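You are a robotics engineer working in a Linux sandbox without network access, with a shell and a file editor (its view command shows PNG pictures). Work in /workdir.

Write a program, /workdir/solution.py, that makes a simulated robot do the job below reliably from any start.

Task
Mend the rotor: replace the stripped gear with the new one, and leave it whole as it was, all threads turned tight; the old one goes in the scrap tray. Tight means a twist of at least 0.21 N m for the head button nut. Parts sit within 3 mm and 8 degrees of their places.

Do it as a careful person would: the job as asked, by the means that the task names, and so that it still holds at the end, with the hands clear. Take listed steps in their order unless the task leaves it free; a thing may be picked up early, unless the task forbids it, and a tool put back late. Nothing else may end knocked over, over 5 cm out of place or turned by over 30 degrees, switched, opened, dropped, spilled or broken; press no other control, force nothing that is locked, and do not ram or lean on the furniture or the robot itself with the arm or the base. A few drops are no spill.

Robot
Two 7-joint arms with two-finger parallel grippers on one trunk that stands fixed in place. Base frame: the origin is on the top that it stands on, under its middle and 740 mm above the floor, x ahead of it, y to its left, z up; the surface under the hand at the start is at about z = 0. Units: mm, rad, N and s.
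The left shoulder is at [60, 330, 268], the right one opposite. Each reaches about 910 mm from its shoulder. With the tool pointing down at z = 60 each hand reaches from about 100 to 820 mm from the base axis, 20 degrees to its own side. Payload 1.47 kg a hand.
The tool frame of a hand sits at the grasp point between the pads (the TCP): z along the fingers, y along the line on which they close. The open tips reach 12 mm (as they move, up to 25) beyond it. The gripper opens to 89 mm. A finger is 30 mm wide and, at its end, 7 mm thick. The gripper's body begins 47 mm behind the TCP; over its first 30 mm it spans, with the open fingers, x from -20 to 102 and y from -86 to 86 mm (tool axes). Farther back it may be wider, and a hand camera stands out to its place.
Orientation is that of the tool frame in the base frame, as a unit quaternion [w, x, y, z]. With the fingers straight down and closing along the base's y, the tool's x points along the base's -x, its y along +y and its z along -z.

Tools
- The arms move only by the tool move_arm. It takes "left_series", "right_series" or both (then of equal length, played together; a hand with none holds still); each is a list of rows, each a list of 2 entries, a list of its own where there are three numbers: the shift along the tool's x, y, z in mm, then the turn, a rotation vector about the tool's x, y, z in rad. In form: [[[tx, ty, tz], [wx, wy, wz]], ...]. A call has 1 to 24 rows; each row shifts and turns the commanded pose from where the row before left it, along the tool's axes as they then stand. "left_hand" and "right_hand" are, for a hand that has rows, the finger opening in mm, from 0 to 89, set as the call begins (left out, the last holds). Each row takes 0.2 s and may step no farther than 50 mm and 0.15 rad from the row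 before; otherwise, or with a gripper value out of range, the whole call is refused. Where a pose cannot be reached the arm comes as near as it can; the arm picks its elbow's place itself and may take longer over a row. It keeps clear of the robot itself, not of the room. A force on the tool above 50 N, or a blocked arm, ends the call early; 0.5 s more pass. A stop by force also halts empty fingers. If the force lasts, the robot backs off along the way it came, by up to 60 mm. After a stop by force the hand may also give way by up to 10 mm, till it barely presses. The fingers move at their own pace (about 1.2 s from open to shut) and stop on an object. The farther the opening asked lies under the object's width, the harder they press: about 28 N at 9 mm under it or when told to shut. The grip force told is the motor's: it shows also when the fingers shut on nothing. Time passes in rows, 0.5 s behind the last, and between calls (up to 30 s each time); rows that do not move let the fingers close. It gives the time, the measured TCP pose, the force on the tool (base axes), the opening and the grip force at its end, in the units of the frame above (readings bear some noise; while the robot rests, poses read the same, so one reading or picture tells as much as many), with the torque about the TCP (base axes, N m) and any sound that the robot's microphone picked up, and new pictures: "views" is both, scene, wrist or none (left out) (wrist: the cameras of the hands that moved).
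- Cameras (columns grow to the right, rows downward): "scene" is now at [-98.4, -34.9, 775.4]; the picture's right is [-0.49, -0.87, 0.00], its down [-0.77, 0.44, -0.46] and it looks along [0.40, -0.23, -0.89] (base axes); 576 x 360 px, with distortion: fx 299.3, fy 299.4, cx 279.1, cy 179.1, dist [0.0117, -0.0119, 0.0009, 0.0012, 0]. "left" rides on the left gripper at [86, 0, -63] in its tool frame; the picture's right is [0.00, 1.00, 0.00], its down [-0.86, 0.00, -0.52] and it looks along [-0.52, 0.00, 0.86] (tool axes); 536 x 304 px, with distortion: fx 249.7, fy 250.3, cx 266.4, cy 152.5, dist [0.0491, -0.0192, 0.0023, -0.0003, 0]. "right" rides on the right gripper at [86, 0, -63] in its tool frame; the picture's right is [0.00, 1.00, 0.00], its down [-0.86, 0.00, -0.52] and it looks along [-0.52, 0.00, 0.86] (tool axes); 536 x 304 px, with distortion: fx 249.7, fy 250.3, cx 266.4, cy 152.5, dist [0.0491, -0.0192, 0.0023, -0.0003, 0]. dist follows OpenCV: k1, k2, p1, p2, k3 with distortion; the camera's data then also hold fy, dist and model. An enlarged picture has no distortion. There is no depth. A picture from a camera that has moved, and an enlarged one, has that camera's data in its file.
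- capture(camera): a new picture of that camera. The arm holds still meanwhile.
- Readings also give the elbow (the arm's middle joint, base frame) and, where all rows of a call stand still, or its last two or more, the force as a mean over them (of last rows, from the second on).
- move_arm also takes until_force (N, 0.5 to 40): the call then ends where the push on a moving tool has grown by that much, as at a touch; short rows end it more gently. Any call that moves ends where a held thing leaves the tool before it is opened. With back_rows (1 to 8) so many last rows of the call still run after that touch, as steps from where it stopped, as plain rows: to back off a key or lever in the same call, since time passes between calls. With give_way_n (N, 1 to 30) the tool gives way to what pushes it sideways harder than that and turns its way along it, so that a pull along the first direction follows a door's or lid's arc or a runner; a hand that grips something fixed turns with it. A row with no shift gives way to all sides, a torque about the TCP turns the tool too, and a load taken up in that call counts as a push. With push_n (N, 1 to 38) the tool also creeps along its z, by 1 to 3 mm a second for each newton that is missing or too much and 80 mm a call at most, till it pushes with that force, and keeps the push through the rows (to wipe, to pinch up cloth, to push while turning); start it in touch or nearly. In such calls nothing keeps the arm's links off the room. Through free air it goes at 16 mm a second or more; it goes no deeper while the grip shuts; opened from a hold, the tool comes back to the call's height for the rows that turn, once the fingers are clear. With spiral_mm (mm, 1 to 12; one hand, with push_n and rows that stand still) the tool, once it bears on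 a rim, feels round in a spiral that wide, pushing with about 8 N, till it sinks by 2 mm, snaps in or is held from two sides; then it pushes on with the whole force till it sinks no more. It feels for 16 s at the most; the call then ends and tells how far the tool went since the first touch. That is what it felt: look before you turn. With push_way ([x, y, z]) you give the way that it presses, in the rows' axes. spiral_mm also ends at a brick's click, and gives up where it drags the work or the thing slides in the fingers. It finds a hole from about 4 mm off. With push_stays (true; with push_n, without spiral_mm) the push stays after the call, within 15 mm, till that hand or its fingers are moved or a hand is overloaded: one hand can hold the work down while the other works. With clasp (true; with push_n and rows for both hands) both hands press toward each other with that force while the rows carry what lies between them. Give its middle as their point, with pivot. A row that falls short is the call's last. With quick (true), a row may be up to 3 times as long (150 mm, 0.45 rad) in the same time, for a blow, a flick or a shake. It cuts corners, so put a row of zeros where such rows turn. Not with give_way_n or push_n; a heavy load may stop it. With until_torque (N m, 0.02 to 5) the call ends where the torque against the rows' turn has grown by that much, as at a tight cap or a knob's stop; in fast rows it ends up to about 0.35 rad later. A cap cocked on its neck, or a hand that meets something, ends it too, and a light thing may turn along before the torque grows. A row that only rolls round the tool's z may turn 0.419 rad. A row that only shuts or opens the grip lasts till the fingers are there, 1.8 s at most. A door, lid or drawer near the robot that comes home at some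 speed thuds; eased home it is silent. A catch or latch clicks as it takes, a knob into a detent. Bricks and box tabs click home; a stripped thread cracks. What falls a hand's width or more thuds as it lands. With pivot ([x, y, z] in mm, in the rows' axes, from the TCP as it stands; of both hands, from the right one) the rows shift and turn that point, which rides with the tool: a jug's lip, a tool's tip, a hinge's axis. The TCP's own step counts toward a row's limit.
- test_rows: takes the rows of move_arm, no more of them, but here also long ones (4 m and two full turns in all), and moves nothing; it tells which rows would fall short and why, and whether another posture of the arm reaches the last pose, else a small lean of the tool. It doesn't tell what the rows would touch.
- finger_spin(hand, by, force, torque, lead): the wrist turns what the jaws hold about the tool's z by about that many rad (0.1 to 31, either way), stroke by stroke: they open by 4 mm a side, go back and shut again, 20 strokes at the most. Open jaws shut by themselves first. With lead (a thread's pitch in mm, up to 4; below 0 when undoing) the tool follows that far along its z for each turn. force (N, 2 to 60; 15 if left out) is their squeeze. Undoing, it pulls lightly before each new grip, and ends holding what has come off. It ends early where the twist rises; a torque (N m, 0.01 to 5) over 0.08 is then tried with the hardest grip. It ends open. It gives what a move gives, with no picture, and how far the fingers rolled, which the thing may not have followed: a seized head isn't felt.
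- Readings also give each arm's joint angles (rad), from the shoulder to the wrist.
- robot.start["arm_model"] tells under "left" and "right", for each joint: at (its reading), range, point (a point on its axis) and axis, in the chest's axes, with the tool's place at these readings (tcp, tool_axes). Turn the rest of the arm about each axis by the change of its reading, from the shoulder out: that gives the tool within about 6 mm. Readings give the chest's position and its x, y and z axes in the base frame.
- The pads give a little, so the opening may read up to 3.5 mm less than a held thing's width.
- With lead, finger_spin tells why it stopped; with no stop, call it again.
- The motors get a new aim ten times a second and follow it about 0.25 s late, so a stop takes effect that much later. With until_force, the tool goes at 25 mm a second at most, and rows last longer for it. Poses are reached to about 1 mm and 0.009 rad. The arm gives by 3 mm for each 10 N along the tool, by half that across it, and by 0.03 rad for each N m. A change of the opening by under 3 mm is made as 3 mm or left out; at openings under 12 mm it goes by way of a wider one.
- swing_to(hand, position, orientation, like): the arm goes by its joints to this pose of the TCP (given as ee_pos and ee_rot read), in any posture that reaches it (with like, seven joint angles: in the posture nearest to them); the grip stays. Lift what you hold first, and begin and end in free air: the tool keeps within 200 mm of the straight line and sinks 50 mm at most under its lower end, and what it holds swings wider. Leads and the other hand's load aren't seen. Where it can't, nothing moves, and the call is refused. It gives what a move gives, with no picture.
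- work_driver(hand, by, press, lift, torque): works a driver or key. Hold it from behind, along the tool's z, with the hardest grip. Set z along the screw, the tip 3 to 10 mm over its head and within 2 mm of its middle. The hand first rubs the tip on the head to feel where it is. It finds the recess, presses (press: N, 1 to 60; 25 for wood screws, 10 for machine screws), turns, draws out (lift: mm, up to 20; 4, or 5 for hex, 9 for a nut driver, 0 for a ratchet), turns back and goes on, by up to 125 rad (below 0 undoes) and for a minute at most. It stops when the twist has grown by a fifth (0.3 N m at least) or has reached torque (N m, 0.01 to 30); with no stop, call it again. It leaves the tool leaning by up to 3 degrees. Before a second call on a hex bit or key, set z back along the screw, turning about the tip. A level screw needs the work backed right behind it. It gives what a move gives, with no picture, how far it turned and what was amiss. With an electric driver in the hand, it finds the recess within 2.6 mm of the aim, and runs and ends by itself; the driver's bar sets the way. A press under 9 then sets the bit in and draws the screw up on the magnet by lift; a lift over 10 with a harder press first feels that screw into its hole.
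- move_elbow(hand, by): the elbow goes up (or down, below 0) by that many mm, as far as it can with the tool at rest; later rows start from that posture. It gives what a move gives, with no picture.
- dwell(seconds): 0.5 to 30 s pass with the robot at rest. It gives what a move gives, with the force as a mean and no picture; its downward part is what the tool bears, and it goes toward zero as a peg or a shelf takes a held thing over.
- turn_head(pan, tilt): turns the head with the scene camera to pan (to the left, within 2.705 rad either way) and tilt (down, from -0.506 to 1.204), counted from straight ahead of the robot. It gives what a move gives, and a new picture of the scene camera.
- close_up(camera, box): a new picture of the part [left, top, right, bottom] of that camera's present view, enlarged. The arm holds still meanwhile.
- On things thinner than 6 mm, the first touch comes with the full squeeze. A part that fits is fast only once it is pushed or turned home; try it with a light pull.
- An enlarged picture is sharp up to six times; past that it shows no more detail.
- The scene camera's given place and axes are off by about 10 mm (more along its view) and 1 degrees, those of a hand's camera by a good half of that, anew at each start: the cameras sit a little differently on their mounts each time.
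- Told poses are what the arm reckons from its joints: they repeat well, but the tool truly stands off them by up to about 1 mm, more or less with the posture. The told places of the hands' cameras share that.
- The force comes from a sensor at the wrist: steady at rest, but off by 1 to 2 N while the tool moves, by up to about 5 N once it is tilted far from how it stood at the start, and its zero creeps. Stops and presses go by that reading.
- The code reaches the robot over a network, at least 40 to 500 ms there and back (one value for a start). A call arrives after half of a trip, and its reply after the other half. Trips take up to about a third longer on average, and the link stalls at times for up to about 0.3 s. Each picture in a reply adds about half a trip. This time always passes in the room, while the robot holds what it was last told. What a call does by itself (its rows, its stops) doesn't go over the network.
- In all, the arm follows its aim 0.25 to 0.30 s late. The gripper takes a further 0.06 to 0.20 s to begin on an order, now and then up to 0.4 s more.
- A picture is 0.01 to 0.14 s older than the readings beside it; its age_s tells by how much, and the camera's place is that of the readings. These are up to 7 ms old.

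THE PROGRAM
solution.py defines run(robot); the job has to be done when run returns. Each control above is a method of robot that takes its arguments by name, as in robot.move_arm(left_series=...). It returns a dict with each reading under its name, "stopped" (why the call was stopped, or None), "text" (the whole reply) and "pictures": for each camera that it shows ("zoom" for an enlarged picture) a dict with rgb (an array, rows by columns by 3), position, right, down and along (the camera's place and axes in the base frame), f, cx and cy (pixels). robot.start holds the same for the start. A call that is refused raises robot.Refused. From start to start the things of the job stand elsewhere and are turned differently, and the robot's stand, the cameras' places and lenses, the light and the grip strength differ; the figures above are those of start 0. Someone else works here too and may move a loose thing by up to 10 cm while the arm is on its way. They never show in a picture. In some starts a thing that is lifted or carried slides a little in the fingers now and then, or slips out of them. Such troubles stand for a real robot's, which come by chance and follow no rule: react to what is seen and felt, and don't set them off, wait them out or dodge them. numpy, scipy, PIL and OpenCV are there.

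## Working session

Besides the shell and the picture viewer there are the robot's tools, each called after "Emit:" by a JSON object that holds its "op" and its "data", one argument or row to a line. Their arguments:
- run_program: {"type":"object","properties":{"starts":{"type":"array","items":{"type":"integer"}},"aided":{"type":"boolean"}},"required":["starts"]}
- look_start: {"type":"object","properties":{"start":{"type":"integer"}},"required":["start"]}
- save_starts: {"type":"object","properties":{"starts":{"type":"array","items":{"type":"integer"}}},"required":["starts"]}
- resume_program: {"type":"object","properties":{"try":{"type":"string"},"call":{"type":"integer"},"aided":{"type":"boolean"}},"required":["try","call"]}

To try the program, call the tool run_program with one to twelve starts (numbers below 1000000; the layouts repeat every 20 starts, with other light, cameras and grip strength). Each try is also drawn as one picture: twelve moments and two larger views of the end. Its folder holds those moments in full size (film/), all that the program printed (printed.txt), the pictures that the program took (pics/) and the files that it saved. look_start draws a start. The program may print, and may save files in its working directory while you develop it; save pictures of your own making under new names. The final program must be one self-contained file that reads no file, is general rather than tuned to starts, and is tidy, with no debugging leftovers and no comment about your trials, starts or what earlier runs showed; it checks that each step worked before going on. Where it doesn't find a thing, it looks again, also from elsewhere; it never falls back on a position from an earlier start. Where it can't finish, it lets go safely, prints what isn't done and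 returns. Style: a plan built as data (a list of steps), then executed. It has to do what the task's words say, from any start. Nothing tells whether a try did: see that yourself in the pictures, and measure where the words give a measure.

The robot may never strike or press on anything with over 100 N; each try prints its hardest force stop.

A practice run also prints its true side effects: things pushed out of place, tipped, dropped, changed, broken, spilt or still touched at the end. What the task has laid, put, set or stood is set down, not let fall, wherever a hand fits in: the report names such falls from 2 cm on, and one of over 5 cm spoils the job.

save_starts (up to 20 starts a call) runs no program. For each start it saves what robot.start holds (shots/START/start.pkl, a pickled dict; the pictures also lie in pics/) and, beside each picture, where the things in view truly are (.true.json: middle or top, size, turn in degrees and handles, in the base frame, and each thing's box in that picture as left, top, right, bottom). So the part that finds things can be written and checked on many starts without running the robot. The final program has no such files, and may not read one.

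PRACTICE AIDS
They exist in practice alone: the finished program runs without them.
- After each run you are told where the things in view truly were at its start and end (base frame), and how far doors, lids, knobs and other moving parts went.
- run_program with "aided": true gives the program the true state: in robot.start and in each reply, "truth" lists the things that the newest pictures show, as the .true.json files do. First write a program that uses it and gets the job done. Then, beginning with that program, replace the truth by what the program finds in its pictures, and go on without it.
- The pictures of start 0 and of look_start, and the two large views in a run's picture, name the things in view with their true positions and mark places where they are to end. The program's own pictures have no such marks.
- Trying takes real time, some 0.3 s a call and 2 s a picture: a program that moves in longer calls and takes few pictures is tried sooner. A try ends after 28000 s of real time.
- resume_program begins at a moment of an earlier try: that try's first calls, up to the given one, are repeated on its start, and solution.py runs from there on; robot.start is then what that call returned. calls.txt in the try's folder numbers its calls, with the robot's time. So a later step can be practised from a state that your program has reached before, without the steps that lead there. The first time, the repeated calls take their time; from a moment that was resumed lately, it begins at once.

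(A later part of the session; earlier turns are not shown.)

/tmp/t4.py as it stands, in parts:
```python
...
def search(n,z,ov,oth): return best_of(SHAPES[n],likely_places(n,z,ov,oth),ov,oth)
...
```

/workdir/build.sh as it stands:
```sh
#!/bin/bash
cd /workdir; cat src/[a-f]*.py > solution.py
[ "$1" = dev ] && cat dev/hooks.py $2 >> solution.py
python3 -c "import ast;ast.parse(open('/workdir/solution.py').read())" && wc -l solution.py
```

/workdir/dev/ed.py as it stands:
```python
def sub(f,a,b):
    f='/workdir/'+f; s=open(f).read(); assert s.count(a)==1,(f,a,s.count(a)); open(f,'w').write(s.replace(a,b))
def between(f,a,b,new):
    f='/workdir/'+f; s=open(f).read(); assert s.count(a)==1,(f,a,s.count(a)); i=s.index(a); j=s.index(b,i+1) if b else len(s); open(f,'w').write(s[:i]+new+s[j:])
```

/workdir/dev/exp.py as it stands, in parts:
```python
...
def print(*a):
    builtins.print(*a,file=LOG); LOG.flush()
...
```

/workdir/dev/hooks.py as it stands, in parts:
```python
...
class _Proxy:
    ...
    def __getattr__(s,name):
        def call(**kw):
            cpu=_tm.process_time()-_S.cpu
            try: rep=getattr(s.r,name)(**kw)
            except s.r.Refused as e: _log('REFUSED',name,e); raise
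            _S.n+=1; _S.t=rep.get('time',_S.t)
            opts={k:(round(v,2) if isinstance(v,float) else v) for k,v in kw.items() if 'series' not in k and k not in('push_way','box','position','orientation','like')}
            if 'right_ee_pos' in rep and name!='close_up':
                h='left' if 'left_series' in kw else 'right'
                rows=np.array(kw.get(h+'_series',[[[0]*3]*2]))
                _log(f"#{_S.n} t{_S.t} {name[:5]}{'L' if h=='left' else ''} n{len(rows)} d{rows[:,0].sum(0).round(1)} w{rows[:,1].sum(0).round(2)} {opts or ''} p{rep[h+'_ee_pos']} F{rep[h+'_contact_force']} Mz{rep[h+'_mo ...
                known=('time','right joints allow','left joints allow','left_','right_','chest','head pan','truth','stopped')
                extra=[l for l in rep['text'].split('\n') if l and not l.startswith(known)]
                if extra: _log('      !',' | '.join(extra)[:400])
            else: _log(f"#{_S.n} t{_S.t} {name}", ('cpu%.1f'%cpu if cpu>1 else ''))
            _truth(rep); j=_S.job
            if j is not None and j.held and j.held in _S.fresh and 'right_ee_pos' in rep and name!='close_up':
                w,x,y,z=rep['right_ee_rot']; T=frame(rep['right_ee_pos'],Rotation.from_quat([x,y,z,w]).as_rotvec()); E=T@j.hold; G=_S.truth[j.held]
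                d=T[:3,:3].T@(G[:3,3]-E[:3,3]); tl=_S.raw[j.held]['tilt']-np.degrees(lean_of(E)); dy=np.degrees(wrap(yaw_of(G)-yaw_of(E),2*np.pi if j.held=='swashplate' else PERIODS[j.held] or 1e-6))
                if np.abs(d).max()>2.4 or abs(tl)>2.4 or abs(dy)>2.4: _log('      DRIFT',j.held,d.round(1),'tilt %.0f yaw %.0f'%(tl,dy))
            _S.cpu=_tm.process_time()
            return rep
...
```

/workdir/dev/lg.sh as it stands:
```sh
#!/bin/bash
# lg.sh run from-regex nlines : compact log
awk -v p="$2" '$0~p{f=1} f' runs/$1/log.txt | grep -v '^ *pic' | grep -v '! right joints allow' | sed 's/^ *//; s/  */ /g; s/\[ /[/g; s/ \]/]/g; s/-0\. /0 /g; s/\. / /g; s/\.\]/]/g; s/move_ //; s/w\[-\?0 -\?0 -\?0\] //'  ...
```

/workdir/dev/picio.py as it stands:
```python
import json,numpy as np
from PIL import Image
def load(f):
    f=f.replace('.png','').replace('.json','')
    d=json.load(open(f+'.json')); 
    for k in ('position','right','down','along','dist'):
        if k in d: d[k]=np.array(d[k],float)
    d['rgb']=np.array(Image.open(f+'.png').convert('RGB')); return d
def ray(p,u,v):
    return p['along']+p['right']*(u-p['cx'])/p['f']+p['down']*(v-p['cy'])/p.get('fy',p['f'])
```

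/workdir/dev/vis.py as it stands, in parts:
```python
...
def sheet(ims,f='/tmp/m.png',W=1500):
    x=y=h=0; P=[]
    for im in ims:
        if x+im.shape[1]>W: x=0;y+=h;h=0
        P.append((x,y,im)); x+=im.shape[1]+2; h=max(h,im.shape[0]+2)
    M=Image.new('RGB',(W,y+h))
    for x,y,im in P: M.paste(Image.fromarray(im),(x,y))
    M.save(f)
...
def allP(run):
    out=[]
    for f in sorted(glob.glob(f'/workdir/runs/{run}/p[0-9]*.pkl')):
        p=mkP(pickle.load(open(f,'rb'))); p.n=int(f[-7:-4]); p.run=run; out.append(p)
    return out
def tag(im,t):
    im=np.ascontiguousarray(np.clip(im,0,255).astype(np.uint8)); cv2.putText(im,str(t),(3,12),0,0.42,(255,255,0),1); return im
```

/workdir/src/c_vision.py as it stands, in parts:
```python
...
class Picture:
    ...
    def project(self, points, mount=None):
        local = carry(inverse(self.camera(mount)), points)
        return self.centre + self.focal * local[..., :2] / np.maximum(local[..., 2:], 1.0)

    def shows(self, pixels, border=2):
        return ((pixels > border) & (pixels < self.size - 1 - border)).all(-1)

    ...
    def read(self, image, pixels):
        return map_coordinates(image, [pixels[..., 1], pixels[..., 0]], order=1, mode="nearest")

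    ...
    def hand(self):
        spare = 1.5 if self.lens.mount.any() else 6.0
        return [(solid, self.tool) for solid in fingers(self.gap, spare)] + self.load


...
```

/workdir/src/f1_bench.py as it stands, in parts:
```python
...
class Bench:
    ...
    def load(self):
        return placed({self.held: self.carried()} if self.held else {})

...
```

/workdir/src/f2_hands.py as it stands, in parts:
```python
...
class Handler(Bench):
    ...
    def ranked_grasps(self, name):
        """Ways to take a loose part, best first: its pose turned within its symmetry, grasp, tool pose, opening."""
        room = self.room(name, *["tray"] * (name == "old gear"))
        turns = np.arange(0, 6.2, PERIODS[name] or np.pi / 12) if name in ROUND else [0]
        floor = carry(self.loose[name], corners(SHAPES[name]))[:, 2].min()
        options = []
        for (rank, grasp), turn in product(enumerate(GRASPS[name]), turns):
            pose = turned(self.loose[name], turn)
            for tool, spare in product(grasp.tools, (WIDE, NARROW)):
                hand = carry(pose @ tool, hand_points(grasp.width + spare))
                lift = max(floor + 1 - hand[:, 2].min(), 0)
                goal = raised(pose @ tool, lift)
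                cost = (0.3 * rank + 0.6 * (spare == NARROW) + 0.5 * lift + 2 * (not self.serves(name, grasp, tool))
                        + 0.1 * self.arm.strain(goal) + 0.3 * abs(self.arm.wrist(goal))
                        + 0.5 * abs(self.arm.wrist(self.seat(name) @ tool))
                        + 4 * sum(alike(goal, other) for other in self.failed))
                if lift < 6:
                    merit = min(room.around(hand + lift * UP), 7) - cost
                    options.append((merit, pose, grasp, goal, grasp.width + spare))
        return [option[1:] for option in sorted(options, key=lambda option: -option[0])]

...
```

```bash
cd /workdir; dev/lg.sh 022_start0 "> set_aside nut" 45 230; echo ......; dev/lg.sh 022_start2 "> set_aside driver" 22 230
```

```text
> set_aside nut
> get_hold nut
< get_hold held nut [281.3 -245.2 166.9 -44.7 0.6] err [0.3 -0.2 0.9] 0.0
> free_spot nut
#71 t145.9 test_rows cpu1.5
< free_spot [378 164 9 -105 0] held nut [281.3 -245.2 166.9 -44.7 0.6] err [0.3 -0.2 0.9] 0.0
> set_down [378 164 9 -105 0]
> carry_to [378 164 81.4 75 180]
#72 t153.2 n24 d[273.5 190.7 118.3] w[0 -0.01 0.86] p[360.2, 90.6, 80.0] F[-0.1, -0.2, 0.0] Mz0.02 gap30.7/26.0 q7 0.01 
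~ nut [361 92 50 10] tilt 1
#73 t154.7 n5 d[76.1 6.7 -1.9] w[0 0 0.19] p[368.2, 126.1, 79.6] F[-0.2, -0.2, 0.0] Mz0.02 gap30.7/26.3 q7 0.305 
! right hand out of reach, approached as far as the arm can: row 3 (row 3: joint 1 at its end (1 is at the shoulder); short by 21.0 mm and 0.052 rad)
~ nut [370 127 50 4] tilt 1
#74 t155.6 n2 d[38.3 1.4 -1] w[0 0 0.09] p[368.3, 126.0, 80.3] F[-0.1, -0.3, 0.0] Mz0.02 gap30.7/26.4 q7 0.305 
! right hand out of reach, approached as far as the arm can: row 1 (row 1: joint 1 at its end (1 is at the shoulder); short by 19.0 mm and 0.052 rad)
RAISED Trouble('a place is out of reach')
RAISED Trouble('a place is out of reach')
RAISED Trouble('a place is out of reach')
> recover nut
#75 t157.1 n4 d[0 0 0] p[368.3, 126.0, 80.3] F[-0.1, -0.2, 0.0] Mz0.02 gap30.7/26.1 q7 0.305 
#76 t159.4 n8 d[0.1 0 -158.9] p[370.7, 123.7, 230.6] F[-0.1, -0.1, 0.4] Mz0.03 gap30.7/26.2 q7 0.106 
! right hand out of reach, approached as far as the arm can: row 8 (row 8: joint 1 at its end (1 is at the shoulder); short by 9.0 mm and 0.0 rad)
~ nut [372 125 201 4] tilt 1
#77 t160.4 n1 d[1.9 -1.2 -8.6] p[370.4, 124.3, 239.9] F[-0.1, -0.3, -0.2] Mz0.02 gap30.7/26.4 q7 0.166 
~ nut [372 126 210 4] tilt 1
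> look_round
#78 t163.8 n13 d[-217.1 89.4 -188.5] w[-0.26 0.36 1.36] p[239.8, -129.1, 391.7] F[0.1, 0.1, 0.2] Mz0.01 gap30.7/26.4 q7 1.569 
~ nut [250 -129 357 -77] tilt 21
DRIFT nut [-3 -0.1 6.6] tilt -0 yaw 0
#79 t163.8 close_up 
#80 t163.8 close_up 
> spot new gear
fit 9s/2p agree 1.00 d[0.1 0.2 0.6] w[0 0 -1.8] -> [196 -51.7 9.6 17.6 0]
fit 9s/2p agree 0.28 d[-0.2 1 -0.1] w[0 0 -1.9] -> [189.4 -81.1 8.9 17.6 0]
fit 9s/2p agree 0.27 d[0.3 -0.4 -0.3] w[0 0 -2] -> [202.4 -22.3 8.7 17.5 0]
< spot [196 -51.7 9.6 17.6 0] held nut [250.4 -129.1 364.2 -179.9 21.1] err [0.4 -0.1 7.2] -0.0
> spot tray
fit 1s/2p agree 0.75 d[1 -3.3 -2] w[0 0 0.3] -> [317 -429.3 7 0.3 0]
fit 1s/2p agree 0.42 d[1 9.3 -1.5] w[0 0 0.3] -> [317 -438.7 7.5 0.3 0]
fit 1s/2p agree 0.41 d[0.8 -9.8 -1.1] w[0 0 0.3] -> [316.8 -413.8 7.9 0.3 0]
< spot [317 -429.3 7 0.3 0] held nut [250.4 -129.1 364.2 -179.9 21.1] err [0.4 -0.1 7.2] -0.0
< look_round held nut [250.4 -129.1 364.2 -179.9 21.1] err [0.4 -0.1 7.2] -0.0
> stand_up nut
< stand_up held nut [250.4 -129.1 364.2 -179.9 21.1] err [0.4 -0.1 7.2] -0.0
< recover held nut [250.4 -129.1 364.2 -179.9 21.1] err [0.4 -0.1 7.2] -0.0
......
> set_aside driver
> get_hold driver
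> take_off driver
> over_mast driver [0 0 27.5 180 180]
> carry_to [269.4 -165.7 240 92.9 180]
#317 t585.9 n23 d[-63.6 41.2 142.5] w[0.3 -0.37 -1.58] p[268.9, -165.5, 240.6] F[0.2, -0.4, -1.0] Mz0.0 gap24.0/28.0 q7 -1.667 
~ hub [269 -165 211 -87] tilt 0
< carry_to held hub [269 -165 211.5 -87.2 0.3] err [0 0 0.5] -0.2
> rotor_in_place
#318 t585.9 close_up 
fit 23s/1p agree 0.65 d[-0.4 0 0] w[0 0 -0.1] -> [269.3 -165.4 8.9 -87.2 0]
< rotor_in_place True held hub [269 -165 211.5 -87.2 0.3] err [0 0 0.5] -0.2
< over_mast held hub [269 -165 211.5 -87.2 0.3] err [0 0 0.5] -0.2
> reach_down driver [269.4 -165.7 144.4 92.9 180]
#319 t590.9 n3 d[0 0 95.6] {'until_force': 5} p[269.1, -166.1, 164.3] F[-0.1, -0.9, 0.7] Mz0.01 gap24.0/27.7 q7 -1.691 STOP stopped in row 3 (right hand): the force on the tool changed by as much as was asked; the commanded pose n
~ hub [269 -166 135 -87] tilt 0
RAISED Trouble('the fingers met something beside the driver')
RAISED Trouble('the fingers met something beside the driver')
RAISED Trouble('the fingers met something beside the driver')
RAISED Trouble('the fingers met something beside the driver')
> recover driver
#320 t592.5 n4 d[0 0 0] p[269.1, -166.1, 164.3] F[0.0, -0.6, 0.2] Mz0.01 gap24.0/28.4 q7 -1.691 
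```

```bash
cd /workdir; grep "support\|< identify\|< best_grasp\|< free_spot\|~ \|> leave" runs/022_start2/log.txt | sed 's/^ *//; s/  */ /g' | cut -c1-170 | tail -n +2 | head -80
```

```text
~ nut [ 270. -166. 157. 107.] tilt 0
~ nut [ 270. -166. 159. 75.] tilt 0
~ nut [ 268. -165. 166. 43.] tilt 0
< free_spot [ 378. 164. 9. -120. 0.] held nut [ 268.5 -165. 166.6 -27. 0.2] err [ 0.5 -0. 0.6] 0.0
~ nut [380. 164. 50. -49.] tilt 0
~ nut [381. 164. 9. -49.] tilt 0
< best_grasp ([379.1 164.2 9. -74.9 0. ],G32,[377.6 169.6 39.7 105.1 148. ],46.0) 
~ nut [379. 164. 9. -49.] tilt 0
~ nut [379. 164. 29. -49.] tilt 0
> leave
< free_spot [ 396. 194. 9. -120. 0.] held nut [383.6 144.6 36.9 58.8 90.2] err [ 4.6 -19.4 7.9] -0.0
~ nut [397. 194. 51. -30.] tilt 90
~ nut [397. 194. 8. -30.] tilt 90
~ nut [398. 193. 5. -30.] tilt 90
support ['nut on its side'] 14478 [396.7 193.5 9. 150.2 0. ]
support ['nut on its side'] 14936 [396.5 193.1 9. -29.8 0. ]
< identify nut on its side [396.5 193.1 9. -29.8 0. ] true [398.0, 193.0, 24.0] -30.0 tilt 90 T90
< best_grasp ([396.4 192.7 9. -30.8 0. ],G16,[396.4 192.7 45.3 149.2 180. ],30.0) 
~ nut [397. 192. 25. -30.] tilt 90
> leave
< free_spot [402. 194. 9. -60. 0.] held nut on its side [389.7 181.6 34.6 -30.9 50. ] true [397.0, 192.0, 45.0] -30.0 tilt 90
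~ nut [403. 194. 49. 11.] tilt 140
~ nut [404. 194. 6. 11.] tilt 140
~ nut [403. 194. 5. 13.] tilt 143
~ nut [397. 192. 9. 16.] tilt 180
support ['nut'] 24303 [395.7 192.1 9. 0.7 0. ]
support ['nut on its back'] 24634 [395.7 192.1 9. 0.7 0. ]
< identify nut on its back [395.7 192.1 9. 0.7 0. ] true [397.0, 192.0, 17.0] 16.0 tilt 180 T180
< best_grasp ([395.6 192.2 9. -44.3 0. ],G32,[391.6 196.1 39.7 135.7 148. ],46.0) 
~ nut [397. 192. 29. 16.] tilt 180
> leave
< free_spot [ 396. 194. 9. -120. 0.] held nut on its back [410. 178.3 36.6 163.8 90.1] true [397.0, 192.0, 37.0] 16.0 tilt 180
~ nut [398. 194. 50. -30.] tilt 90
~ nut [398. 195. 7. -30.] tilt 90
~ nut [394. 193. 4. -30.] tilt 90
~ nut [392. 193. 6. -24.] tilt 90
support ['nut on its side'] 14706 [391.4 194. 9. 155.7 0. ]
support ['nut on its side'] 13642 [391.2 193.6 9. -21.6 0. ]
< identify nut on its side [391.4 194. 9. 155.7 0. ] true [392.0, 193.0, 25.0] -24.0 tilt 90 T90
< best_grasp ([390.2 192.2 7.4 155.9 4.8],G16,[392.2 194.5 43.5 155.9 175.2],30.0) 
~ nut [393. 193. 5. -25.] tilt 94
~ nut [393. 193. 25. -25.] tilt 94
> leave
< free_spot [402. 194. 9. 120. 0.] held nut on its side [385.1 181.7 33.6 155.9 54.5] true [393.0, 193.0, 45.0] -25.0 tilt 94
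~ nut [402. 193. 51. -50.] tilt 40
~ nut [403. 194. 8. -50.] tilt 40
~ nut [405. 194. 3. -49.] tilt 38
~ nut [399. 190. 9. -44.] tilt 0
support ['nut'] 25552 [397.6 190.5 9. 1.5 0. ]
support ['nut on its back'] 25357 [397.6 190.5 9. 0.9 0. ]
< identify nut [397.6 190.5 9. 1.5 0. ] err [-1.4 0.5 0. ] -0.0 T0
~ hub [ 269. -166. 177. -87.] tilt 0
< free_spot [366. 134. 9. -74.9 0. ] held hub [ 269. -166.1 176.1 -87.1 0.2] err [ 0. -0.1 -0.9] -0.1
~ hub [366. 133. 52. -75.] tilt 0
~ hub [367. 134. 9. -75.] tilt 0
< best_grasp ([365.6 133.6 9. -75.1 0. ],G24x,[365.6 133.6 38.3 104.9 180. ],38.0) 
~ hub [366. 134. 29. -75.] tilt 0
< free_spot [366. 134. 9. -75. 0.] held hub [365.2 134. 28.6 -75. 0.1] err [-0.8 -0. -0.4] -0.0
~ hub [366. 134. 53. -75.] tilt 0
~ hub [367. 135. 9. -75.] tilt 0
< best_grasp ([365.8 134.5 9. -75.1 0. ],G24x,[365.8 134.5 38.3 104.9 180. ],38.0) 
~ hub [366. 134. 29. -75.] tilt 0
< free_spot [366. 134. 9. -75. 0.] held hub [365.3 134.1 28.8 -74.8 0.1] err [-0.7 0.1 -0.2] 0.2
~ hub [366. 134. 52. -75.] tilt 0
~ hub [367. 134. 9. -75.] tilt 0
< best_grasp ([366.2 133.7 9. -74.9 0. ],G24x,[366.2 133.7 38.3 105.1 180. ],38.0) 
~ hub [366. 133. 28. -75.] tilt 0
< free_spot [366. 134. 9. -75. 0.] held hub [365.7 133.1 28.6 -74.7 0. ] err [-0.3 0.1 0.6] 0.3
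~ hub [366. 134. 52. -75.] tilt 0
~ hub [366. 134. 9. -75.] tilt 0
< best_grasp ([365.4 133.7 9. -74.8 0. ],G24x,[365.4 133.7 38.3 105.2 180. ],38.0) 
~ hub [367. 134. 29. -75.] tilt 0
~ hub [366. 134. 211. -75.] tilt 0
~ hub [ 245. -130. 338. 180.] tilt 22
~ hub [ 246. -130. 338. -180.] tilt 22
~ hub [ 269. -165. 211. -87.] tilt 0
~ hub [ 269. -166. 135. -87.] tilt 0
~ hub [ 270. -165. 176. -87.] tilt 0
~ hub [ 270. -165. 211. -87.] tilt 0
~ hub [ 247. -130. 337. -180.] tilt 22
```

```bash
cd /workdir; grep "< free_spot" runs/017_start0/log.txt | cut -c1-50; python3 - <<'E'
import pickle
s=pickle.load(open('/workdir/shots/0/start.pkl','rb'))
for j in s['arm_model']['right']['joints'] if isinstance(s['arm_model']['right'],dict) and 'joints' in s['arm_model']['right'] else [s['arm_model']['right']]: print(j)
E
sed -n 68,76p runs/022_start0/calls.txt | cut -c1-300; grep -l "joint 1 at its end" runs/0[12]*/log.txt; python3 - <<'E'
exec(open('/workdir/dev/vis.py').read())
ims=[]
def crop(p,n,r=(80,80),k=2):
    c=np.array(p.raw[n]['centre']); a=p.project(c+np.array([[i*r[0],j*r[1],l*12] for i in(-1,1) for j in(-1,1) for l in(-1,1)]))
    lo=np.maximum(a.min(0),0).astype(int); hi=(a.max(0)).astype(int)
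    im=np.clip(p.rgb*p.lens.gains*0.9,0,255).astype(np.uint8)[lo[1]:hi[1],lo[0]:hi[0]]
    return tag(cv2.resize(im,None,fx=k,fy=k,interpolation=cv2.INTER_CUBIC),f"{p.n} {p.raw[n]['tilt']}")
for p in allP('022_start2'):
    if p.label[-1]=='identify' and p.focal>700: ims.append(crop(p,'nut',(17,17),1.5))
sheet(ims)
E
```

```text
 < free_spot [ 378.  164.    9. -105.    0.] held 
 < free_spot [384.  20.   9. -75.   0.] held hub [
 < free_spot [306.  116.    9.  -90.1   0. ] held 
 < free_spot [372.  -88.    9.   -0.1   0. ] held 
 < free_spot [ 378. -208.    9.  -75.    0.] held 
 < free_spot [174.  140.    9.  -59.9   0. ] held 
{'at': [-1.08071, -0.45099, 0.44942, 2.06682, 0.19234, 1.48597, 2.45428], 'range': [[-3.05433, 3.05433], [-2.02458, 2.05949], [-3.05433, 3.05433], [-0.05236, 3.15905], [-3.05433, 3.05433], [-1.65806, 3.10669], [-3.05433, 3.05433]], 'point': [[60.0, -330.0, 0.0], [60.0, -330.0, 0.0], [-0.1, -217.3, 263.7], [40.1, -244.1, 284.4], [318.1, -453.3, 331.7], [318.1, -453.3, 331.7], [377.1, -501.5, 234.8]], 'axis': [[0.0, 0.0, 1.0], [0.8823, 0.4706, 0.0], [-0.2051, 0.3845, 0.9], [0.6106, 0.769, -0.1894], [0.7703, -0.6322, -0.0831], [0.6345, 0.773, 0.0011], [0.0019, -0.0001, -1.0]], 'slides': [False, False, False, False, False, False, False], 'tcp': [377.3, -501.5, 85.0], 'tool_axes': [[-1.0, 0.0, -0.0019], [0.0, 1.0, -0.0001], [0.0019, -0.0001, -1.0]]}
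68 142.3 s move_arm
69 144.9 s move_arm
70 145.9 s move_arm
71 147.5 s test_rows
72 153.2 s move_arm
73 154.7 s move_arm
74 155.6 s move_arm
75 157.1 s move_arm
76 159.4 s move_arm
runs/022_start0/log.txt
```

View /tmp/m.png

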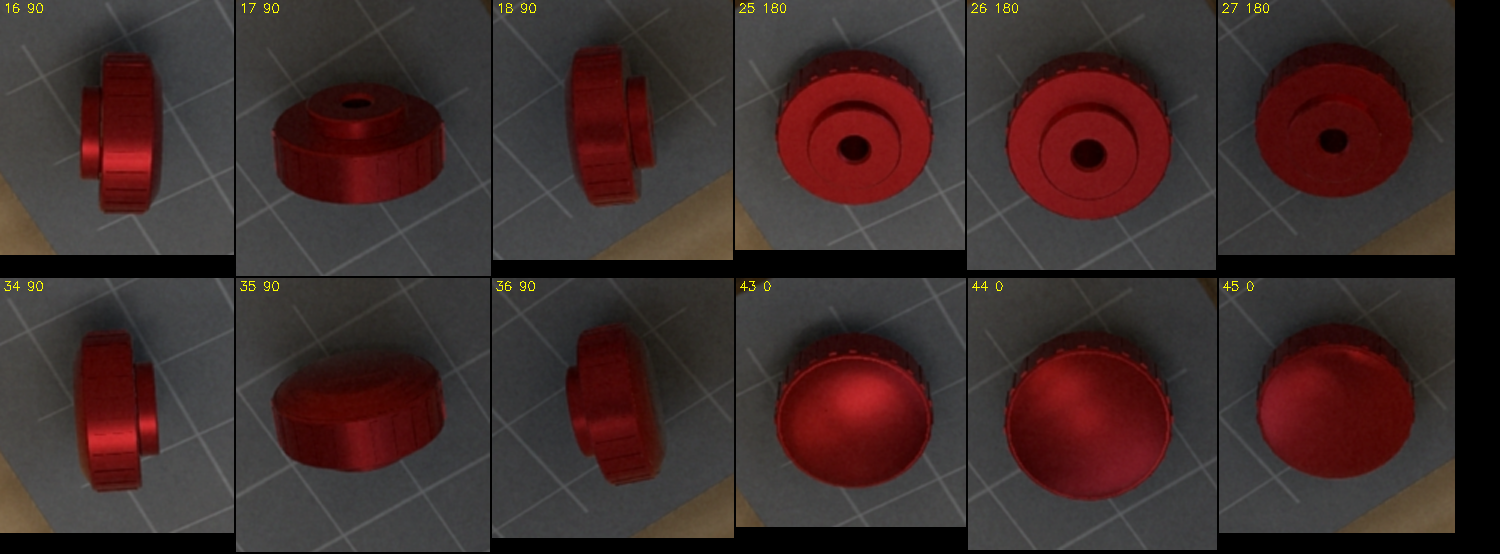

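```bash
cd /workdir; grep "joints allow" runs/022_start0/log.txt | tail -3 | cut -c1-300; grep -c "" runs/022_start0/log.txt; python3 - <<'E'
exec(open('dev/ed.py').read())
sub('dev/hooks.py',"""q7 {rep[h+'_joint angles'][6]}\"""","""q{np.round(rep[h+'_joint angles'],1).tolist()}\".replace(', ',',')""")
f='src/f2_hands.py'
sub(f,"lift = max(floor + 1 - hand[:, 2].min(), 0)","lift = max(floor + 1.3 - hand[:, 2].min(), 0)")
E
./build.sh dev dev/x_tip.py; grep "^ *#7[0-2] " runs/017_start0/log.txt runs/022_start0/log.txt | cut -c1-220
```

```text
274
1694 solution.py
runs/017_start0/log.txt: #70 t151.2 move_ n10 d[ 0.   0.  -0.5] w[ 0.  0. -4.]  p[282.1, -246.6, 189.2] F[0.7, -4.7, -0.2] Mz0.03 gap30.7/26.1 q7 -1.271  
runs/017_start0/log.txt:  #71 t152.2 move_ n1 d[ 0.  0. -6.] w[ 0.  0. -0.] {'until_force': 4} p[282.1, -246.5, 195.1] F[-0.1, -0.2, 0.0] Mz0.02 gap30.7/25.9 q7 -1.271  
runs/017_start0/log.txt:  #72 t154.8 move_ n2 d[  0.1   0.3 -44.7] w[-0.  0.  0.]  p[282.0, -246.0, 240.5] F[-0.1, -0.3, -0.2] Mz0.02 gap30.7/25.6 q7 -1.274 cpu1.5 
runs/022_start0/log.txt:  #70 t145.9 move_ n1 d[ 0.  0. -6.] w[-0.  0.  0.] {'until_force': 4} p[281.3, -245.5, 196.3] F[0.0, -0.3, -0.1] Mz0.02 gap30.7/26.4 q7 -1.281  
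runs/022_start0/log.txt:  #71 t145.9 test_rows cpu1.5
runs/022_start0/log.txt:   #72 t153.2 move_ n24 d[273.5 190.7 118.3] w[ 0.   -0.01  0.86]  p[360.2, 90.6, 80.0] F[-0.1, -0.2, 0.0] Mz0.02 gap30.7/26.0 q7 0.01  
```

Emit:
{"op": "run_program", "data": {
  "starts": [0,2],
  "aided": true
}}

```text
start 0: the program ran to its end; ended at 685 s after 408 calls; force stops 0; side effects: none; picture: runs/023_start0/film.png
truly, at the start (base frame, mm): mast stand middle [282.0, -247.0, 88.0], turned -72.0 degrees; tail drive gear middle [282.0, -247.0, 39.0], turned -72.0 degrees; new gear middle [198.0, -52.0, 20.0], turned -43.0 degrees; bearing bridge middle [294.0, -243.0, 96.0], turned -72.0 degrees; swashplate middle [294.0, -244.0, 105.0], turned -72.0 degrees; swash driver middle [282.0, -247.0, 124.0], turned -72.0 degrees; rotor hub middle [282.0, -247.0, 145.0], turned -72.0 degrees; head button nut middle [282.0, -247.0, 163.0], turned -72.0 degrees; stripped gear middle [282.0, -247.0, 54.0], turned -72.0 degrees; scrap top [317.0, -430.0, 13.0], turned -90.0 degrees; rotor leaflet middle [553.0, -145.0, 133.0], turned -93.0 degrees; scrap tray middle [317.0, -430.0, 22.0], turned -90.0 degrees; grey kit board middle [287.0, -169.0, 11.0], turned -90.0 degrees
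truly, at the end (base frame, mm): mast stand middle [282.0, -247.0, 88.0], turned -72.0 degrees; tail drive gear middle [282.0, -247.0, 39.0], turned -72.0 degrees; new gear middle [198.0, -52.0, 20.0], turned -43.0 degrees; bearing bridge middle [294.0, -244.0, 96.0], turned -72.0 degrees; swashplate middle [293.0, -244.0, 105.0], turned -72.0 degrees; swash driver middle [383.0, -79.0, 23.0], turned -7.0 degrees; rotor hub middle [320.0, -28.0, 19.0], turned -140.0 degrees; head button nut middle [320.0, 86.0, 17.0], turned -7.0 degrees; stripped gear middle [282.0, -247.0, 54.0], turned -72.0 degrees; rotor leaflet middle [553.0, -145.0, 133.0], turned -93.0 degrees; grey kit board middle [287.0, -169.0, 11.0], turned -90.0 degrees
tumble nut the nut is no longer where it was
hub 1: hub 0
hub end: hub 0
tumble driver the driver is nowhere to be seen
tumble driver: the driver is nowhere to be seen
tumble driver: the driver is nowhere to be seen
Not done: tumble driver; set_aside swashplate; tumble swashplate; set_aside bridge; set_aside collar.
t 684.6 calls 408 pics 107

start 2: the program ran to its end; ended at 884 s after 475 calls; force stops 0; side effects: none; picture: runs/023_start2/film.png
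truly, at the start (base frame, mm): mast stand middle [270.0, -166.0, 88.0], turned -87.0 degrees; tail drive gear middle [270.0, -166.0, 39.0], turned -87.0 degrees; new gear middle [171.0, -7.0, 20.0], turned -94.0 degrees; bearing bridge middle [282.0, -165.0, 96.0], turned -87.0 degrees; swashplate middle [282.0, -165.0, 105.0], turned -87.0 degrees; swash driver middle [270.0, -166.0, 124.0], turned -87.0 degrees; rotor hub middle [270.0, -166.0, 145.0], turned -87.0 degrees; head button nut middle [270.0, -166.0, 163.0], turned -87.0 degrees; stripped gear middle [270.0, -166.0, 54.0], turned -87.0 degrees; scrap top [320.0, -400.0, 13.0], turned -90.0 degrees; rotor leaflet middle [554.0, -130.0, 133.0], turned -91.0 degrees; scrap tray middle [320.0, -400.0, 22.0], turned -90.0 degrees; grey kit board middle [290.0, -140.0, 11.0], turned -90.0 degrees
truly, at the end (base frame, mm): mast stand middle [270.0, -166.0, 88.0], turned -87.0 degrees; tail drive gear middle [270.0, -166.0, 39.0], turned -87.0 degrees; new gear middle [171.0, -7.0, 20.0], turned -94.0 degrees; bearing bridge middle [282.0, -165.0, 96.0], turned -87.0 degrees; swashplate middle [282.0, -165.0, 105.0], turned -87.0 degrees; swash driver middle [379.0, 44.0, 16.0], turned -7.0 degrees; rotor hub middle [342.0, 113.0, 19.0], turned -15.0 degrees; head button nut middle [393.0, 188.0, 17.0], turned -14.0 degrees; stripped gear middle [270.0, -166.0, 54.0], turned -87.0 degrees; scrap top [320.0, -400.0, 13.0], turned -90.0 degrees; grey kit board middle [290.0, -140.0, 11.0], turned -90.0 degrees; rotor leaflet middle [554.0, -130.0, 133.0], turned -91.0 degrees; scrap tray middle [320.0, -400.0, 22.0], turned -90.0 degrees
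nut 1: nut on its side 90
nut 2: nut on its back 180
nut end: nut 0
hub 1: hub on its side 90
hub 2: hub on its back 180
hub end: hub 0
tumble driver a place is out of reach
tumble driver: a place is out of reach
tumble driver: a place is out of reach
withdraw: a place is out of reach
Not done: tumble driver; set_aside swashplate; tumble swashplate; set_aside bridge; set_aside collar.
t 883.3 calls 475 pics 112
```

```bash
cd /workdir; cat > dev/qs.py <<'E'
import re,sys,numpy as np
last=None
for l in open(f'/workdir/runs/{sys.argv[1]}/log.txt'):
    m=re.search(r'#(\d+) t\S+ (\w+) .*p\[([^\]]*)\].* q\[([^\]]*)\]',l)
    if m and 'L' not in m[2]:
        p=np.array(eval(m[3]));q=np.array(eval(m[4])); b=np.arctan2(p[1]+330,p[0]-60)
        if last is None or np.abs(q-last)[[0,2,4]].max()>float(sys.argv[2]): print('#'+m[1],p.round().astype(int).tolist(),'b%.1f'%b,q.tolist()); last=q
    if '! right hand' in l or '! left hand' in l: print(l.strip()[:170])
E
python3 dev/qs.py 023_start2 0.9 | head -70
```

```text
#3 [318, -392, 400] b-0.2 [-0.8, -0.7, 0.3, 2.1, 0.2, 1.7, 2.6]
#4 [239, -131, 392] b0.8 [1.0, -0.9, 0.1, 2.3, -0.3, 1.5, 1.1]
#82 [418, 166, 236] b0.9 [1.7, 0.6, -0.9, 1.5, 0.3, 1.1, 0.7]
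#96 [386, 174, 78] b1.0 [1.6, 0.5, -0.5, 2.1, 2.8, 0.4, -2.7]
#102 [239, -131, 392] b0.8 [2.7, 1.4, -2.6, 2.3, 0.6, 1.7, 0.1]
#105 [468, 164, 240] b0.9 [1.5, 1.1, -1.4, 1.1, 1.0, 1.7, 1.0]
#136 [366, 175, 240] b1.0 [2.5, 0.8, -1.4, 2.2, 0.9, 0.2, -1.6]
#138 [238, -131, 392] b0.8 [2.7, 1.4, -2.6, 2.3, 0.6, 1.7, 0.1]
#141 [464, 152, 239] b0.9 [1.6, 1.1, -1.5, 1.2, 1.0, 1.7, 0.9]
#166 [384, 174, 77] b1.0 [2.1, 0.8, -1.1, 2.2, 2.7, 0.6, -2.1]
#171 [238, -131, 392] b0.8 [2.7, 1.4, -2.6, 2.3, 0.6, 1.7, 0.0]
#175 [467, 163, 240] b0.9 [1.5, 1.1, -1.5, 1.1, 1.1, 1.7, 0.9]
#206 [369, 173, 239] b1.0 [2.5, 0.8, -1.4, 2.2, 0.8, 0.2, -1.5]
#207 [239, -131, 393] b0.8 [2.7, 1.4, -2.6, 2.3, 0.6, 1.7, 0.1]
#210 [460, 151, 240] b0.9 [1.6, 1.1, -1.5, 1.2, 1.0, 1.7, 0.9]
#223 [269, -166, 240] b0.7 [2.7, 1.1, -2.4, 2.6, 0.7, 1.6, -1.7]
#229 [390, 79, 80] b0.9 [2.0, 1.0, -1.3, 1.9, 1.1, 1.2, -1.3]
#255 [238, -131, 392] b0.8 [2.6, 1.4, -2.6, 2.3, 0.7, 1.8, -0.0]
#262 [388, 137, 240] b1.0 [1.9, 0.9, -1.5, 1.5, 0.9, 1.5, -0.5]
#284 [383, 38, 83] b0.8 [1.4, 0.2, -0.3, 2.4, -1.5, 0.7, 0.8]
#289 [238, -131, 392] b0.8 [1.3, -0.9, -0.1, 2.3, -0.4, 1.5, 1.2]
#318 [314, 48, 81] b1.0 [0.4, 0.2, 0.3, 2.5, 1.6, 0.8, -1.0]
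#323 [239, -131, 392] b0.8 [0.1, -1.1, 0.5, 2.3, 0.3, 1.5, 0.5]
#326 [409, 31, 241] b0.8 [-1.1, -0.3, 1.8, 1.9, 0.3, 1.2, 1.1]
#351 [338, 102, 84] b1.0 [-1.5, -0.3, 2.5, 2.4, 2.3, 0.5, -0.9]
#355 [332, 81, 240] b1.0 [-1.5, 0.3, 2.6, 2.5, 1.3, 0.1, 0.0]
#356 [240, -130, 392] b0.8 [-1.8, 0.9, 3.1, 2.3, -0.4, 1.6, 1.2]
#418 [382, 32, 83] b0.8 [-0.7, -0.9, 1.9, 2.4, 3.0, 0.3, -1.9]
! right hand out of reach, approached as far as the arm can: row 1 (row 1: the arm would meet the robot's body; short by 42.0 mm and 0.035 rad)
#425 [240, -131, 393] b0.8 [0.5, -0.4, 0.4, 1.9, 3.0, -1.4, -2.2]
! right hand out of reach, approached as far as the arm can: row 7 (row 7: joint 6 at its end (1 is at the shoulder); short by 6.0 mm and 0.07 rad)
! right hand out of reach, approached as far as the arm can: row 1 (row 1: joint 6 at its end (1 is at the shoulder); short by 5.0 mm and 0.052 rad)
#435 [330, -129, 260] b0.6 [-0.7, 0.0, 1.4, 1.9, 3.1, -1.2, -2.2]
! right hand out of reach, approached as far as the arm can: row 6 (row 6: joint 5 at its end (1 is at the shoulder); short by 17.0 mm and 0.035 rad)
#441 [240, -130, 392] b0.8 [-1.2, 0.4, 2.7, 2.0, 2.6, -1.5, -1.6]
#444 [440, -1, 239] b0.7 [0.3, 0.9, 1.1, 1.1, 2.4, -1.6, -1.4]
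! right hand out of reach, approached as far as the arm can: row 7 (row 7: joint 6 at its end (1 is at the shoulder); short by 4.0 mm and 0.052 rad)
! right hand out of reach, approached as far as the arm can: row 1 (row 1: joint 6 at its end (1 is at the shoulder); short by 5.0 mm and 0.052 rad)
! right hand out of reach, approached as far as the arm can: row 6 (row 6: joint 5 at its end (1 is at the shoulder); short by 19.0 mm and 0.052 rad)
#453 [308, -178, 265] b0.5 [-1.1, 0.5, 2.1, 2.1, 2.6, -1.3, -1.6]
#461 [441, 0, 240] b0.7 [0.3, 0.9, 1.1, 1.1, 2.4, -1.6, -1.3]
! right hand out of reach, approached as far as the arm can: row 8 (row 8: joint 6 at its end (1 is at the shoulder); short by 11.0 mm and 0.14 rad)
! right hand out of reach, approached as far as the arm can: row 1 (row 1: joint 6 at its end (1 is at the shoulder); short by 6.0 mm and 0.07 rad)
! right hand out of reach, approached as far as the arm can: row 1 (row 1: joint 6 at its end (1 is at the shoulder); short by 21.0 mm and 0.0 rad)
! right hand out of reach, approached as far as the arm can: row 1 (row 1: joint 6 at its end (1 is at the shoulder); short by 36.0 mm and 0.0 rad)
```

```bash
cd /workdir; python3 dev/qs.py 023_start0 0.35 | head -48; grep "support\|< identify\|< best_grasp\|< free_spot\|~ \|> leave\|RAISED" runs/023_start0/log.txt | sed 's/^ *//; s/  */ /g' | cut -c1-150 | uniq | awk '/hub \[/{f=1} f' | tail -n 42
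```

```text
#5 [377, -502, 399] b-0.5 [-1.1, -0.4, 0.4, 1.9, 0.2, 1.6, 2.5]
#6 [239, -130, 392] b0.8 [1.0, -0.9, 0.1, 2.3, -0.3, 1.5, 1.1]
#10 [306, -300, 264] b0.1 [0.5, -0.9, -0.3, 2.6, -0.2, 1.4, 1.5]
#12 [386, -270, 238] b0.2 [1.0, -0.3, -0.8, 2.2, -0.1, 1.5, 0.5]
#14 [291, -250, 271] b0.3 [0.9, -1.2, -0.4, 2.8, -0.5, 1.3, 0.3]
#16 [273, -204, 264] b0.5 [1.5, -1.1, -0.6, 2.6, -0.5, 1.6, -0.7]
#18 [281, -245, 241] b0.4 [0.5, -0.9, -0.1, 2.7, -0.1, 1.3, 1.9]
#23 [282, -247, 185] b0.4 [1.4, -1.2, -0.8, 2.8, -0.8, 1.5, -1.3]
#25 [282, -246, 186] b0.4 [0.4, -0.8, -0.1, 2.8, -0.1, 1.2, 2.1]
#28 [282, -247, 185] b0.4 [1.4, -1.2, -0.8, 2.8, -0.8, 1.5, -1.3]
#30 [282, -246, 186] b0.4 [0.4, -0.8, -0.1, 2.8, -0.1, 1.1, 2.1]
#33 [282, -247, 186] b0.4 [1.4, -1.2, -0.8, 2.8, -0.8, 1.5, -1.3]
#35 [282, -246, 186] b0.4 [0.4, -0.8, -0.0, 2.8, -0.0, 1.1, 2.1]
#38 [282, -247, 186] b0.4 [1.3, -1.2, -0.8, 2.8, -0.7, 1.5, -1.3]
#40 [282, -247, 187] b0.4 [0.4, -0.8, -0.1, 2.8, -0.0, 1.1, 2.0]
#43 [282, -247, 187] b0.4 [1.3, -1.2, -0.8, 2.8, -0.7, 1.5, -1.3]
#45 [282, -247, 188] b0.4 [0.4, -0.8, -0.0, 2.8, -0.0, 1.2, 2.0]
#48 [282, -247, 188] b0.4 [1.3, -1.2, -0.8, 2.8, -0.7, 1.5, -1.3]
#50 [282, -246, 188] b0.4 [0.4, -0.8, -0.0, 2.8, -0.0, 1.2, 2.0]
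#53 [282, -247, 188] b0.4 [1.3, -1.2, -0.8, 2.8, -0.7, 1.5, -1.3]
#56 [282, -246, 188] b0.4 [0.4, -0.8, -0.0, 2.8, -0.0, 1.2, 2.0]
#59 [282, -247, 188] b0.4 [1.3, -1.2, -0.8, 2.8, -0.7, 1.5, -1.3]
#62 [282, -246, 188] b0.4 [0.4, -0.8, -0.0, 2.8, -0.0, 1.2, 2.0]
#65 [283, -248, 188] b0.4 [1.3, -1.2, -0.8, 2.8, -0.7, 1.5, -1.3]
#68 [282, -245, 188] b0.4 [0.4, -0.8, -0.0, 2.8, -0.0, 1.2, 2.0]
#71 [282, -247, 189] b0.4 [1.3, -1.2, -0.8, 2.8, -0.7, 1.5, -1.3]
#74 [357, 72, 82] b0.9 [1.8, 0.5, -1.0, 2.1, 0.6, 0.8, -1.0]
#89 [375, 171, 240] b1.0 [1.6, 0.9, -0.8, 0.9, 0.1, 1.7, -1.2]
#94 [315, -252, 265] b0.3 [2.5, 1.0, -2.5, 2.5, 0.5, 1.5, 0.3]
#102 [386, 54, 239] b0.9 [2.1, 1.0, -1.8, 1.8, 1.0, 1.6, 0.7]
#111 [256, 133, 240] b1.2 [2.4, 0.5, -1.5, 1.9, 0.6, 1.3, -1.8]
#115 [239, -130, 392] b0.8 [2.6, 1.5, -2.6, 2.3, 0.7, 1.8, -0.1]
#125 [383, 110, 81] b0.9 [1.9, 1.0, -1.3, 1.8, 1.0, 1.2, -1.5]
#134 [424, 112, 236] b0.9 [2.0, 1.1, -1.7, 1.7, 1.1, 1.5, 0.2]
#139 [376, 74, 240] b0.9 [2.4, 0.9, -1.8, 2.0, 0.9, 1.2, -1.5]
#140 [376, 73, 81] b0.9 [2.2, 1.0, -1.4, 2.2, 1.2, 0.9, -1.6]
#147 [310, -71, 82] b0.8 [1.6, 0.6, -1.4, 2.5, 1.4, 1.6, -1.2]
#151 [322, -93, 241] b0.7 [2.0, 0.6, -2.0, 2.4, 1.2, 1.9, -0.9]
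#152 [239, -129, 392] b0.8 [2.4, 1.5, -2.6, 2.3, 0.8, 1.9, -0.2]
#155 [382, -71, 240] b0.7 [2.2, 1.1, -2.0, 2.1, 0.9, 1.6, 0.6]
#163 [265, 28, 240] b1.1 [2.8, 0.6, -2.0, 2.2, 0.6, 1.3, -1.8]
#167 [282, -247, 239] b0.4 [2.6, 1.1, -2.5, 2.7, 0.6, 1.5, -2.1]
#173 [374, 120, 77] b1.0 [2.0, 1.1, -1.3, 1.8, 1.1, 1.3, -1.3]
#189 [365, 126, 240] b1.0 [1.6, 1.1, -1.4, 0.8, 0.6, 2.1, -1.0]
#197 [376, -82, 81] b0.7 [2.6, 1.2, -1.3, 2.8, 2.9, 0.6, -1.6]
#201 [354, -95, 241] b0.7 [3.1, 1.3, -2.0, 3.0, 1.9, 0.6, -0.9]
#202 [238, -131, 392] b0.8 [2.7, 1.4, -2.6, 2.3, 0.6, 1.7, 0.0]
#206 [433, -134, 240] b0.5 [2.0, 1.0, -2.0, 2.1, 0.9, 1.6, 0.6]
~ hub [ 281. -248. 176. -72.] tilt 0
< free_spot [384. 110. 9. -75. 0.] held hub [ 281.4 -246.5 175.6 -71.4 0.1] err [ 0.4 1.5 -0.4] 0.6
~ hub [383. 109. 52. -75.] tilt 0
~ hub [383. 110. 55. -75.] tilt 0
~ hub [384. 108. 52. -75.] tilt 0
~ hub [384. 108. 9. -75.] tilt 0
< best_grasp ([384.3 109.2 9. -74.6 0. ],G18,[386.7 75.7 40.3 105.4 165. ],32.0) 
~ hub [383. 108. 29. -75.] tilt 0
> leave
< free_spot [ 330. -40. 9. -150. 0.] held hub [398.6 112.9 33.9 -74.8 70. ] err [14.6 4.9 4.9] 0.2
~ hub [ 330. -40. 54. -150.] tilt 70
~ hub [ 329. -40. 10. -150.] tilt 70
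~ hub [ 320. -28. 9. -140.] tilt 0
support ['hub'] 34989 [319.6 -27.1 9. 39.9 0. ]
support ['hub on its side'] 29174 [319.5 -27.1 9. 39.9 0. ]
support ['hub on its side'] 29173 [ 319.5 -27.1 9. -140.1 0. ]
support ['hub on its back'] 34729 [319.6 -27. 9. 39.9 0. ]
< identify hub [319.6 -27.1 9. 39.9 0. ] err [-0.4 0.9 0. ] -0.1 T0
~ driver [ 282. -247. 176. -71.] tilt 0
< free_spot [384. 158. 9. -89.8 0. ] held driver [ 281.8 -246.3 175.7 -71.3 0. ] err [ 0.8 0.7 -0.3] -0.3
~ driver [374. 118. 49. -88.] tilt 0
~ driver [383. 157. 51. -90.] tilt 1
~ driver [383. 157. 9. -90.] tilt 0
< best_grasp ([383.4 158.4 9. -89.9 0. ],G31,[383.3 164. 39.8 90.1 148. ],45.0) 
~ driver [383. 157. 29. -90.] tilt 0
> leave
< free_spot [ 396. -70. 9. -150. 0.] held driver [382.8 134.4 35.8 15.7 90.1] err [ -0.2 -23.6 6.8] -74.3
~ driver [ 395. -70. 51. -152.] tilt 90
~ driver [ 396. -70. 9. -168.] tilt 90
~ driver [395. -69. 7. -69.] tilt 89
~ driver [383. -79. -6. -7.] tilt 90
RAISED Trouble('the driver is nowhere to be seen')
```

```bash
cd /workdir; grep -n -B4 -A3 "hub \[ 320.  -28." runs/023_start0/log.txt | sed 's/  */ /g' | cut -c1-210 | head -9; dev/lg.sh 023_start0 "> identify driver" 60 130 | grep -v "^#" | head -44; python3 - <<'E'
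exec(open('/workdir/dev/vis.py').read())
ims=[]
def crop(p,n,r=(80,80),k=2):
    c=np.array(p.raw[n]['centre']); a=p.project(c+np.array([[i*r[0],j*r[1],l*12] for i in(-1,1) for j in(-1,1) for l in(-1,1)]))
    lo=np.maximum(a.min(0),0).astype(int); hi=(a.max(0)).astype(int)
    im=np.clip(p.rgb*p.lens.gains*0.9,0,255).astype(np.uint8)[lo[1]:hi[1],lo[0]:hi[0]]
    return tag(cv2.resize(im,None,fx=k,fy=k,interpolation=cv2.INTER_CUBIC),f"{p.n} {p.raw[n]['tilt']}")
for r in('023_start0','023_start2'):
  c=0
  for p in allP(r):
    if p.label[-1]=='identify' and p.raw['driver']['tilt']>50 and p.shows(p.project(np.array(p.raw['driver']['centre'])),20) and c<5: ims.append(crop(p,'driver',(28,28),1200/p.focal*(1 if p.focal>600 else 1.2))); c+=1
sheet(ims)
E
```

```text
381- #148 t280.3 move_ n1 d[-0. 35.2 24.7] w[-0. -0. 0.] {'until_force': 2.5} p[309.6,-71.0,38.1] F[-0.1,-1.0,-0.5] Mz-0.06 gap19.1/27.9 q[1.5,0.7,-1.2,2.5,1.5,1.6,-1.3] 
382- ~ hub [ 329. -40. 10. -150.] tilt 70
383- DRIFT hub [-0.7 -0.8 -0.8] tilt 70 yaw 0
384- #149 t281.7 move_ n1 d[0. 0. 0.] w[0. 0. 0.] {'right_hand': 22.0} p[309.8,-71.0,38.5] F[-1.3,-1.0,2.6] Mz-0.04 gap22.1/0.0 q[1.5,0.7,-1.2,2.5,1.5,1.6,-1.3] 
385: ~ hub [ 320. -28. 9. -140.] tilt 0
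386- DRIFT hub [-2.7 -8.3 12.3] tilt -0 yaw 10
387- #150 t284.0 move_ n8 d[ 0. 0. -30.] w[-0. -0. 0.] p[322.5,-92.6,55.7] F[0.0,-0.8,0.6] Mz-0.05 gap22.1/0.1 q[1.4,0.7,-1.2,2.5,1.4,1.7,-1.3] 
388-> identify hub
> identify driver
> spot driver
fit 3s/2p agree 0.33 d[-1 0.8 -0.2] w[0 0 -0.4] -> [383.9 -79.3 8.8 126.3 0]
> spot driver on its side
fit 3s/2p agree 0.50 d[-1.6 -1.1 -0.2] w[0 0 -4.4] -> [381.7 -77 8.8 170.9 0]
fit 3s/2p agree 0.14 d[1.2 0.9 -0] w[0 0 0.4] -> [208.8 -76.8 9 19.9 0]
fit 3s/2p agree 0.21 d[1.1 2.9 0] w[0 0 1.7] -> [181.2 -73.3 9 138 0]
< spot [381.7 -77 8.8 170.9 0] 
> spot driver [1 9 17 25 33 41 49] ([381.72 -77.02 8.79],50)
fit 3s/3p agree 0.19 d[-0.6 -0.8 0.7] w[0 0 5.4] -> [383 -78.1 9.7 132 0]
> spot driver on its side [1 9 17 25 33 41 49] ([381.72 -77.02 8.79],50)
fit 3s/3p agree 0.39 d[-1.3 0 8.2] w[0 0 -1.7] -> [383.3 -78.1 9.2 173.6 0]
fit 3s/3p agree 0.13 d[-0.2 3.7 -3.2] w[0 0 -7.1] -> [367.9 -57.7 45.8 168.2 0]
fit 3s/3p agree 0.13 d[-0.4 -3.2 -1.4] w[0 0 -5.4] -> [403.2 -97 47.6 160.2 0]
> spot driver on its back [1 9 17 25 33 41 49] ([381.72 -77.02 8.79],50)
fit 3s/3p agree 0.20 d[1.8 0.2 1.4] w[0 0 -0.5] -> [383.2 -78.7 10.4 38.4 0]
> spot driver on its back
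fit 3s/2p agree 0.29 d[-1.6 1.5 -0.2] w[0 0 -4.9] -> [381.8 -79.8 8.8 34.1 0]
fit 3s/2p agree 0.21 d[-0.8 -1.9 0.1] w[0 0 -4.8] -> [319.6 -352 9.1 5 0]
fit 3s/2p agree 0.34 d[-7.5 1.7 0.2] w[0 0 -5.2] -> [196.4 -90.9 9.2 14.3 0]
> spot driver
fit 3s/2p agree 0.38 d[1.1 0.4 -0.2] w[0 0 0.5] -> [382.9 -77.5 8.8 136.8 0]
fit 3s/2p agree 0.31 d[-2.6 -1.1 0.2] w[0 0 1.3] -> [484.1 -130.8 9.2 69.5 0]
fit 3s/2p agree 0.30 d[-1.6 -0.4 0.2] w[0 0 -1.6] -> [486.1 -107.6 9.2 76.4 0]
> spot driver on its side
fit 3s/2p agree 0.78 d[2.4 -4.8 -0.1] w[0 0 -4.1] -> [384.4 -78.8 8.9 -4.1 0]
fit 3s/2p agree 0.32 d[-4.1 -2.7 0.3] w[0 0 -2.4] -> [473.8 -108.6 9.3 75.5 0]
fit 3s/2p agree 0.30 d[5.1 -1.7 -0.2] w[0 0 -1.6] -> [492.7 -121.4 8.8 76.3 0]
< spot [384.4 -78.8 8.9 -4.1 0] 
```

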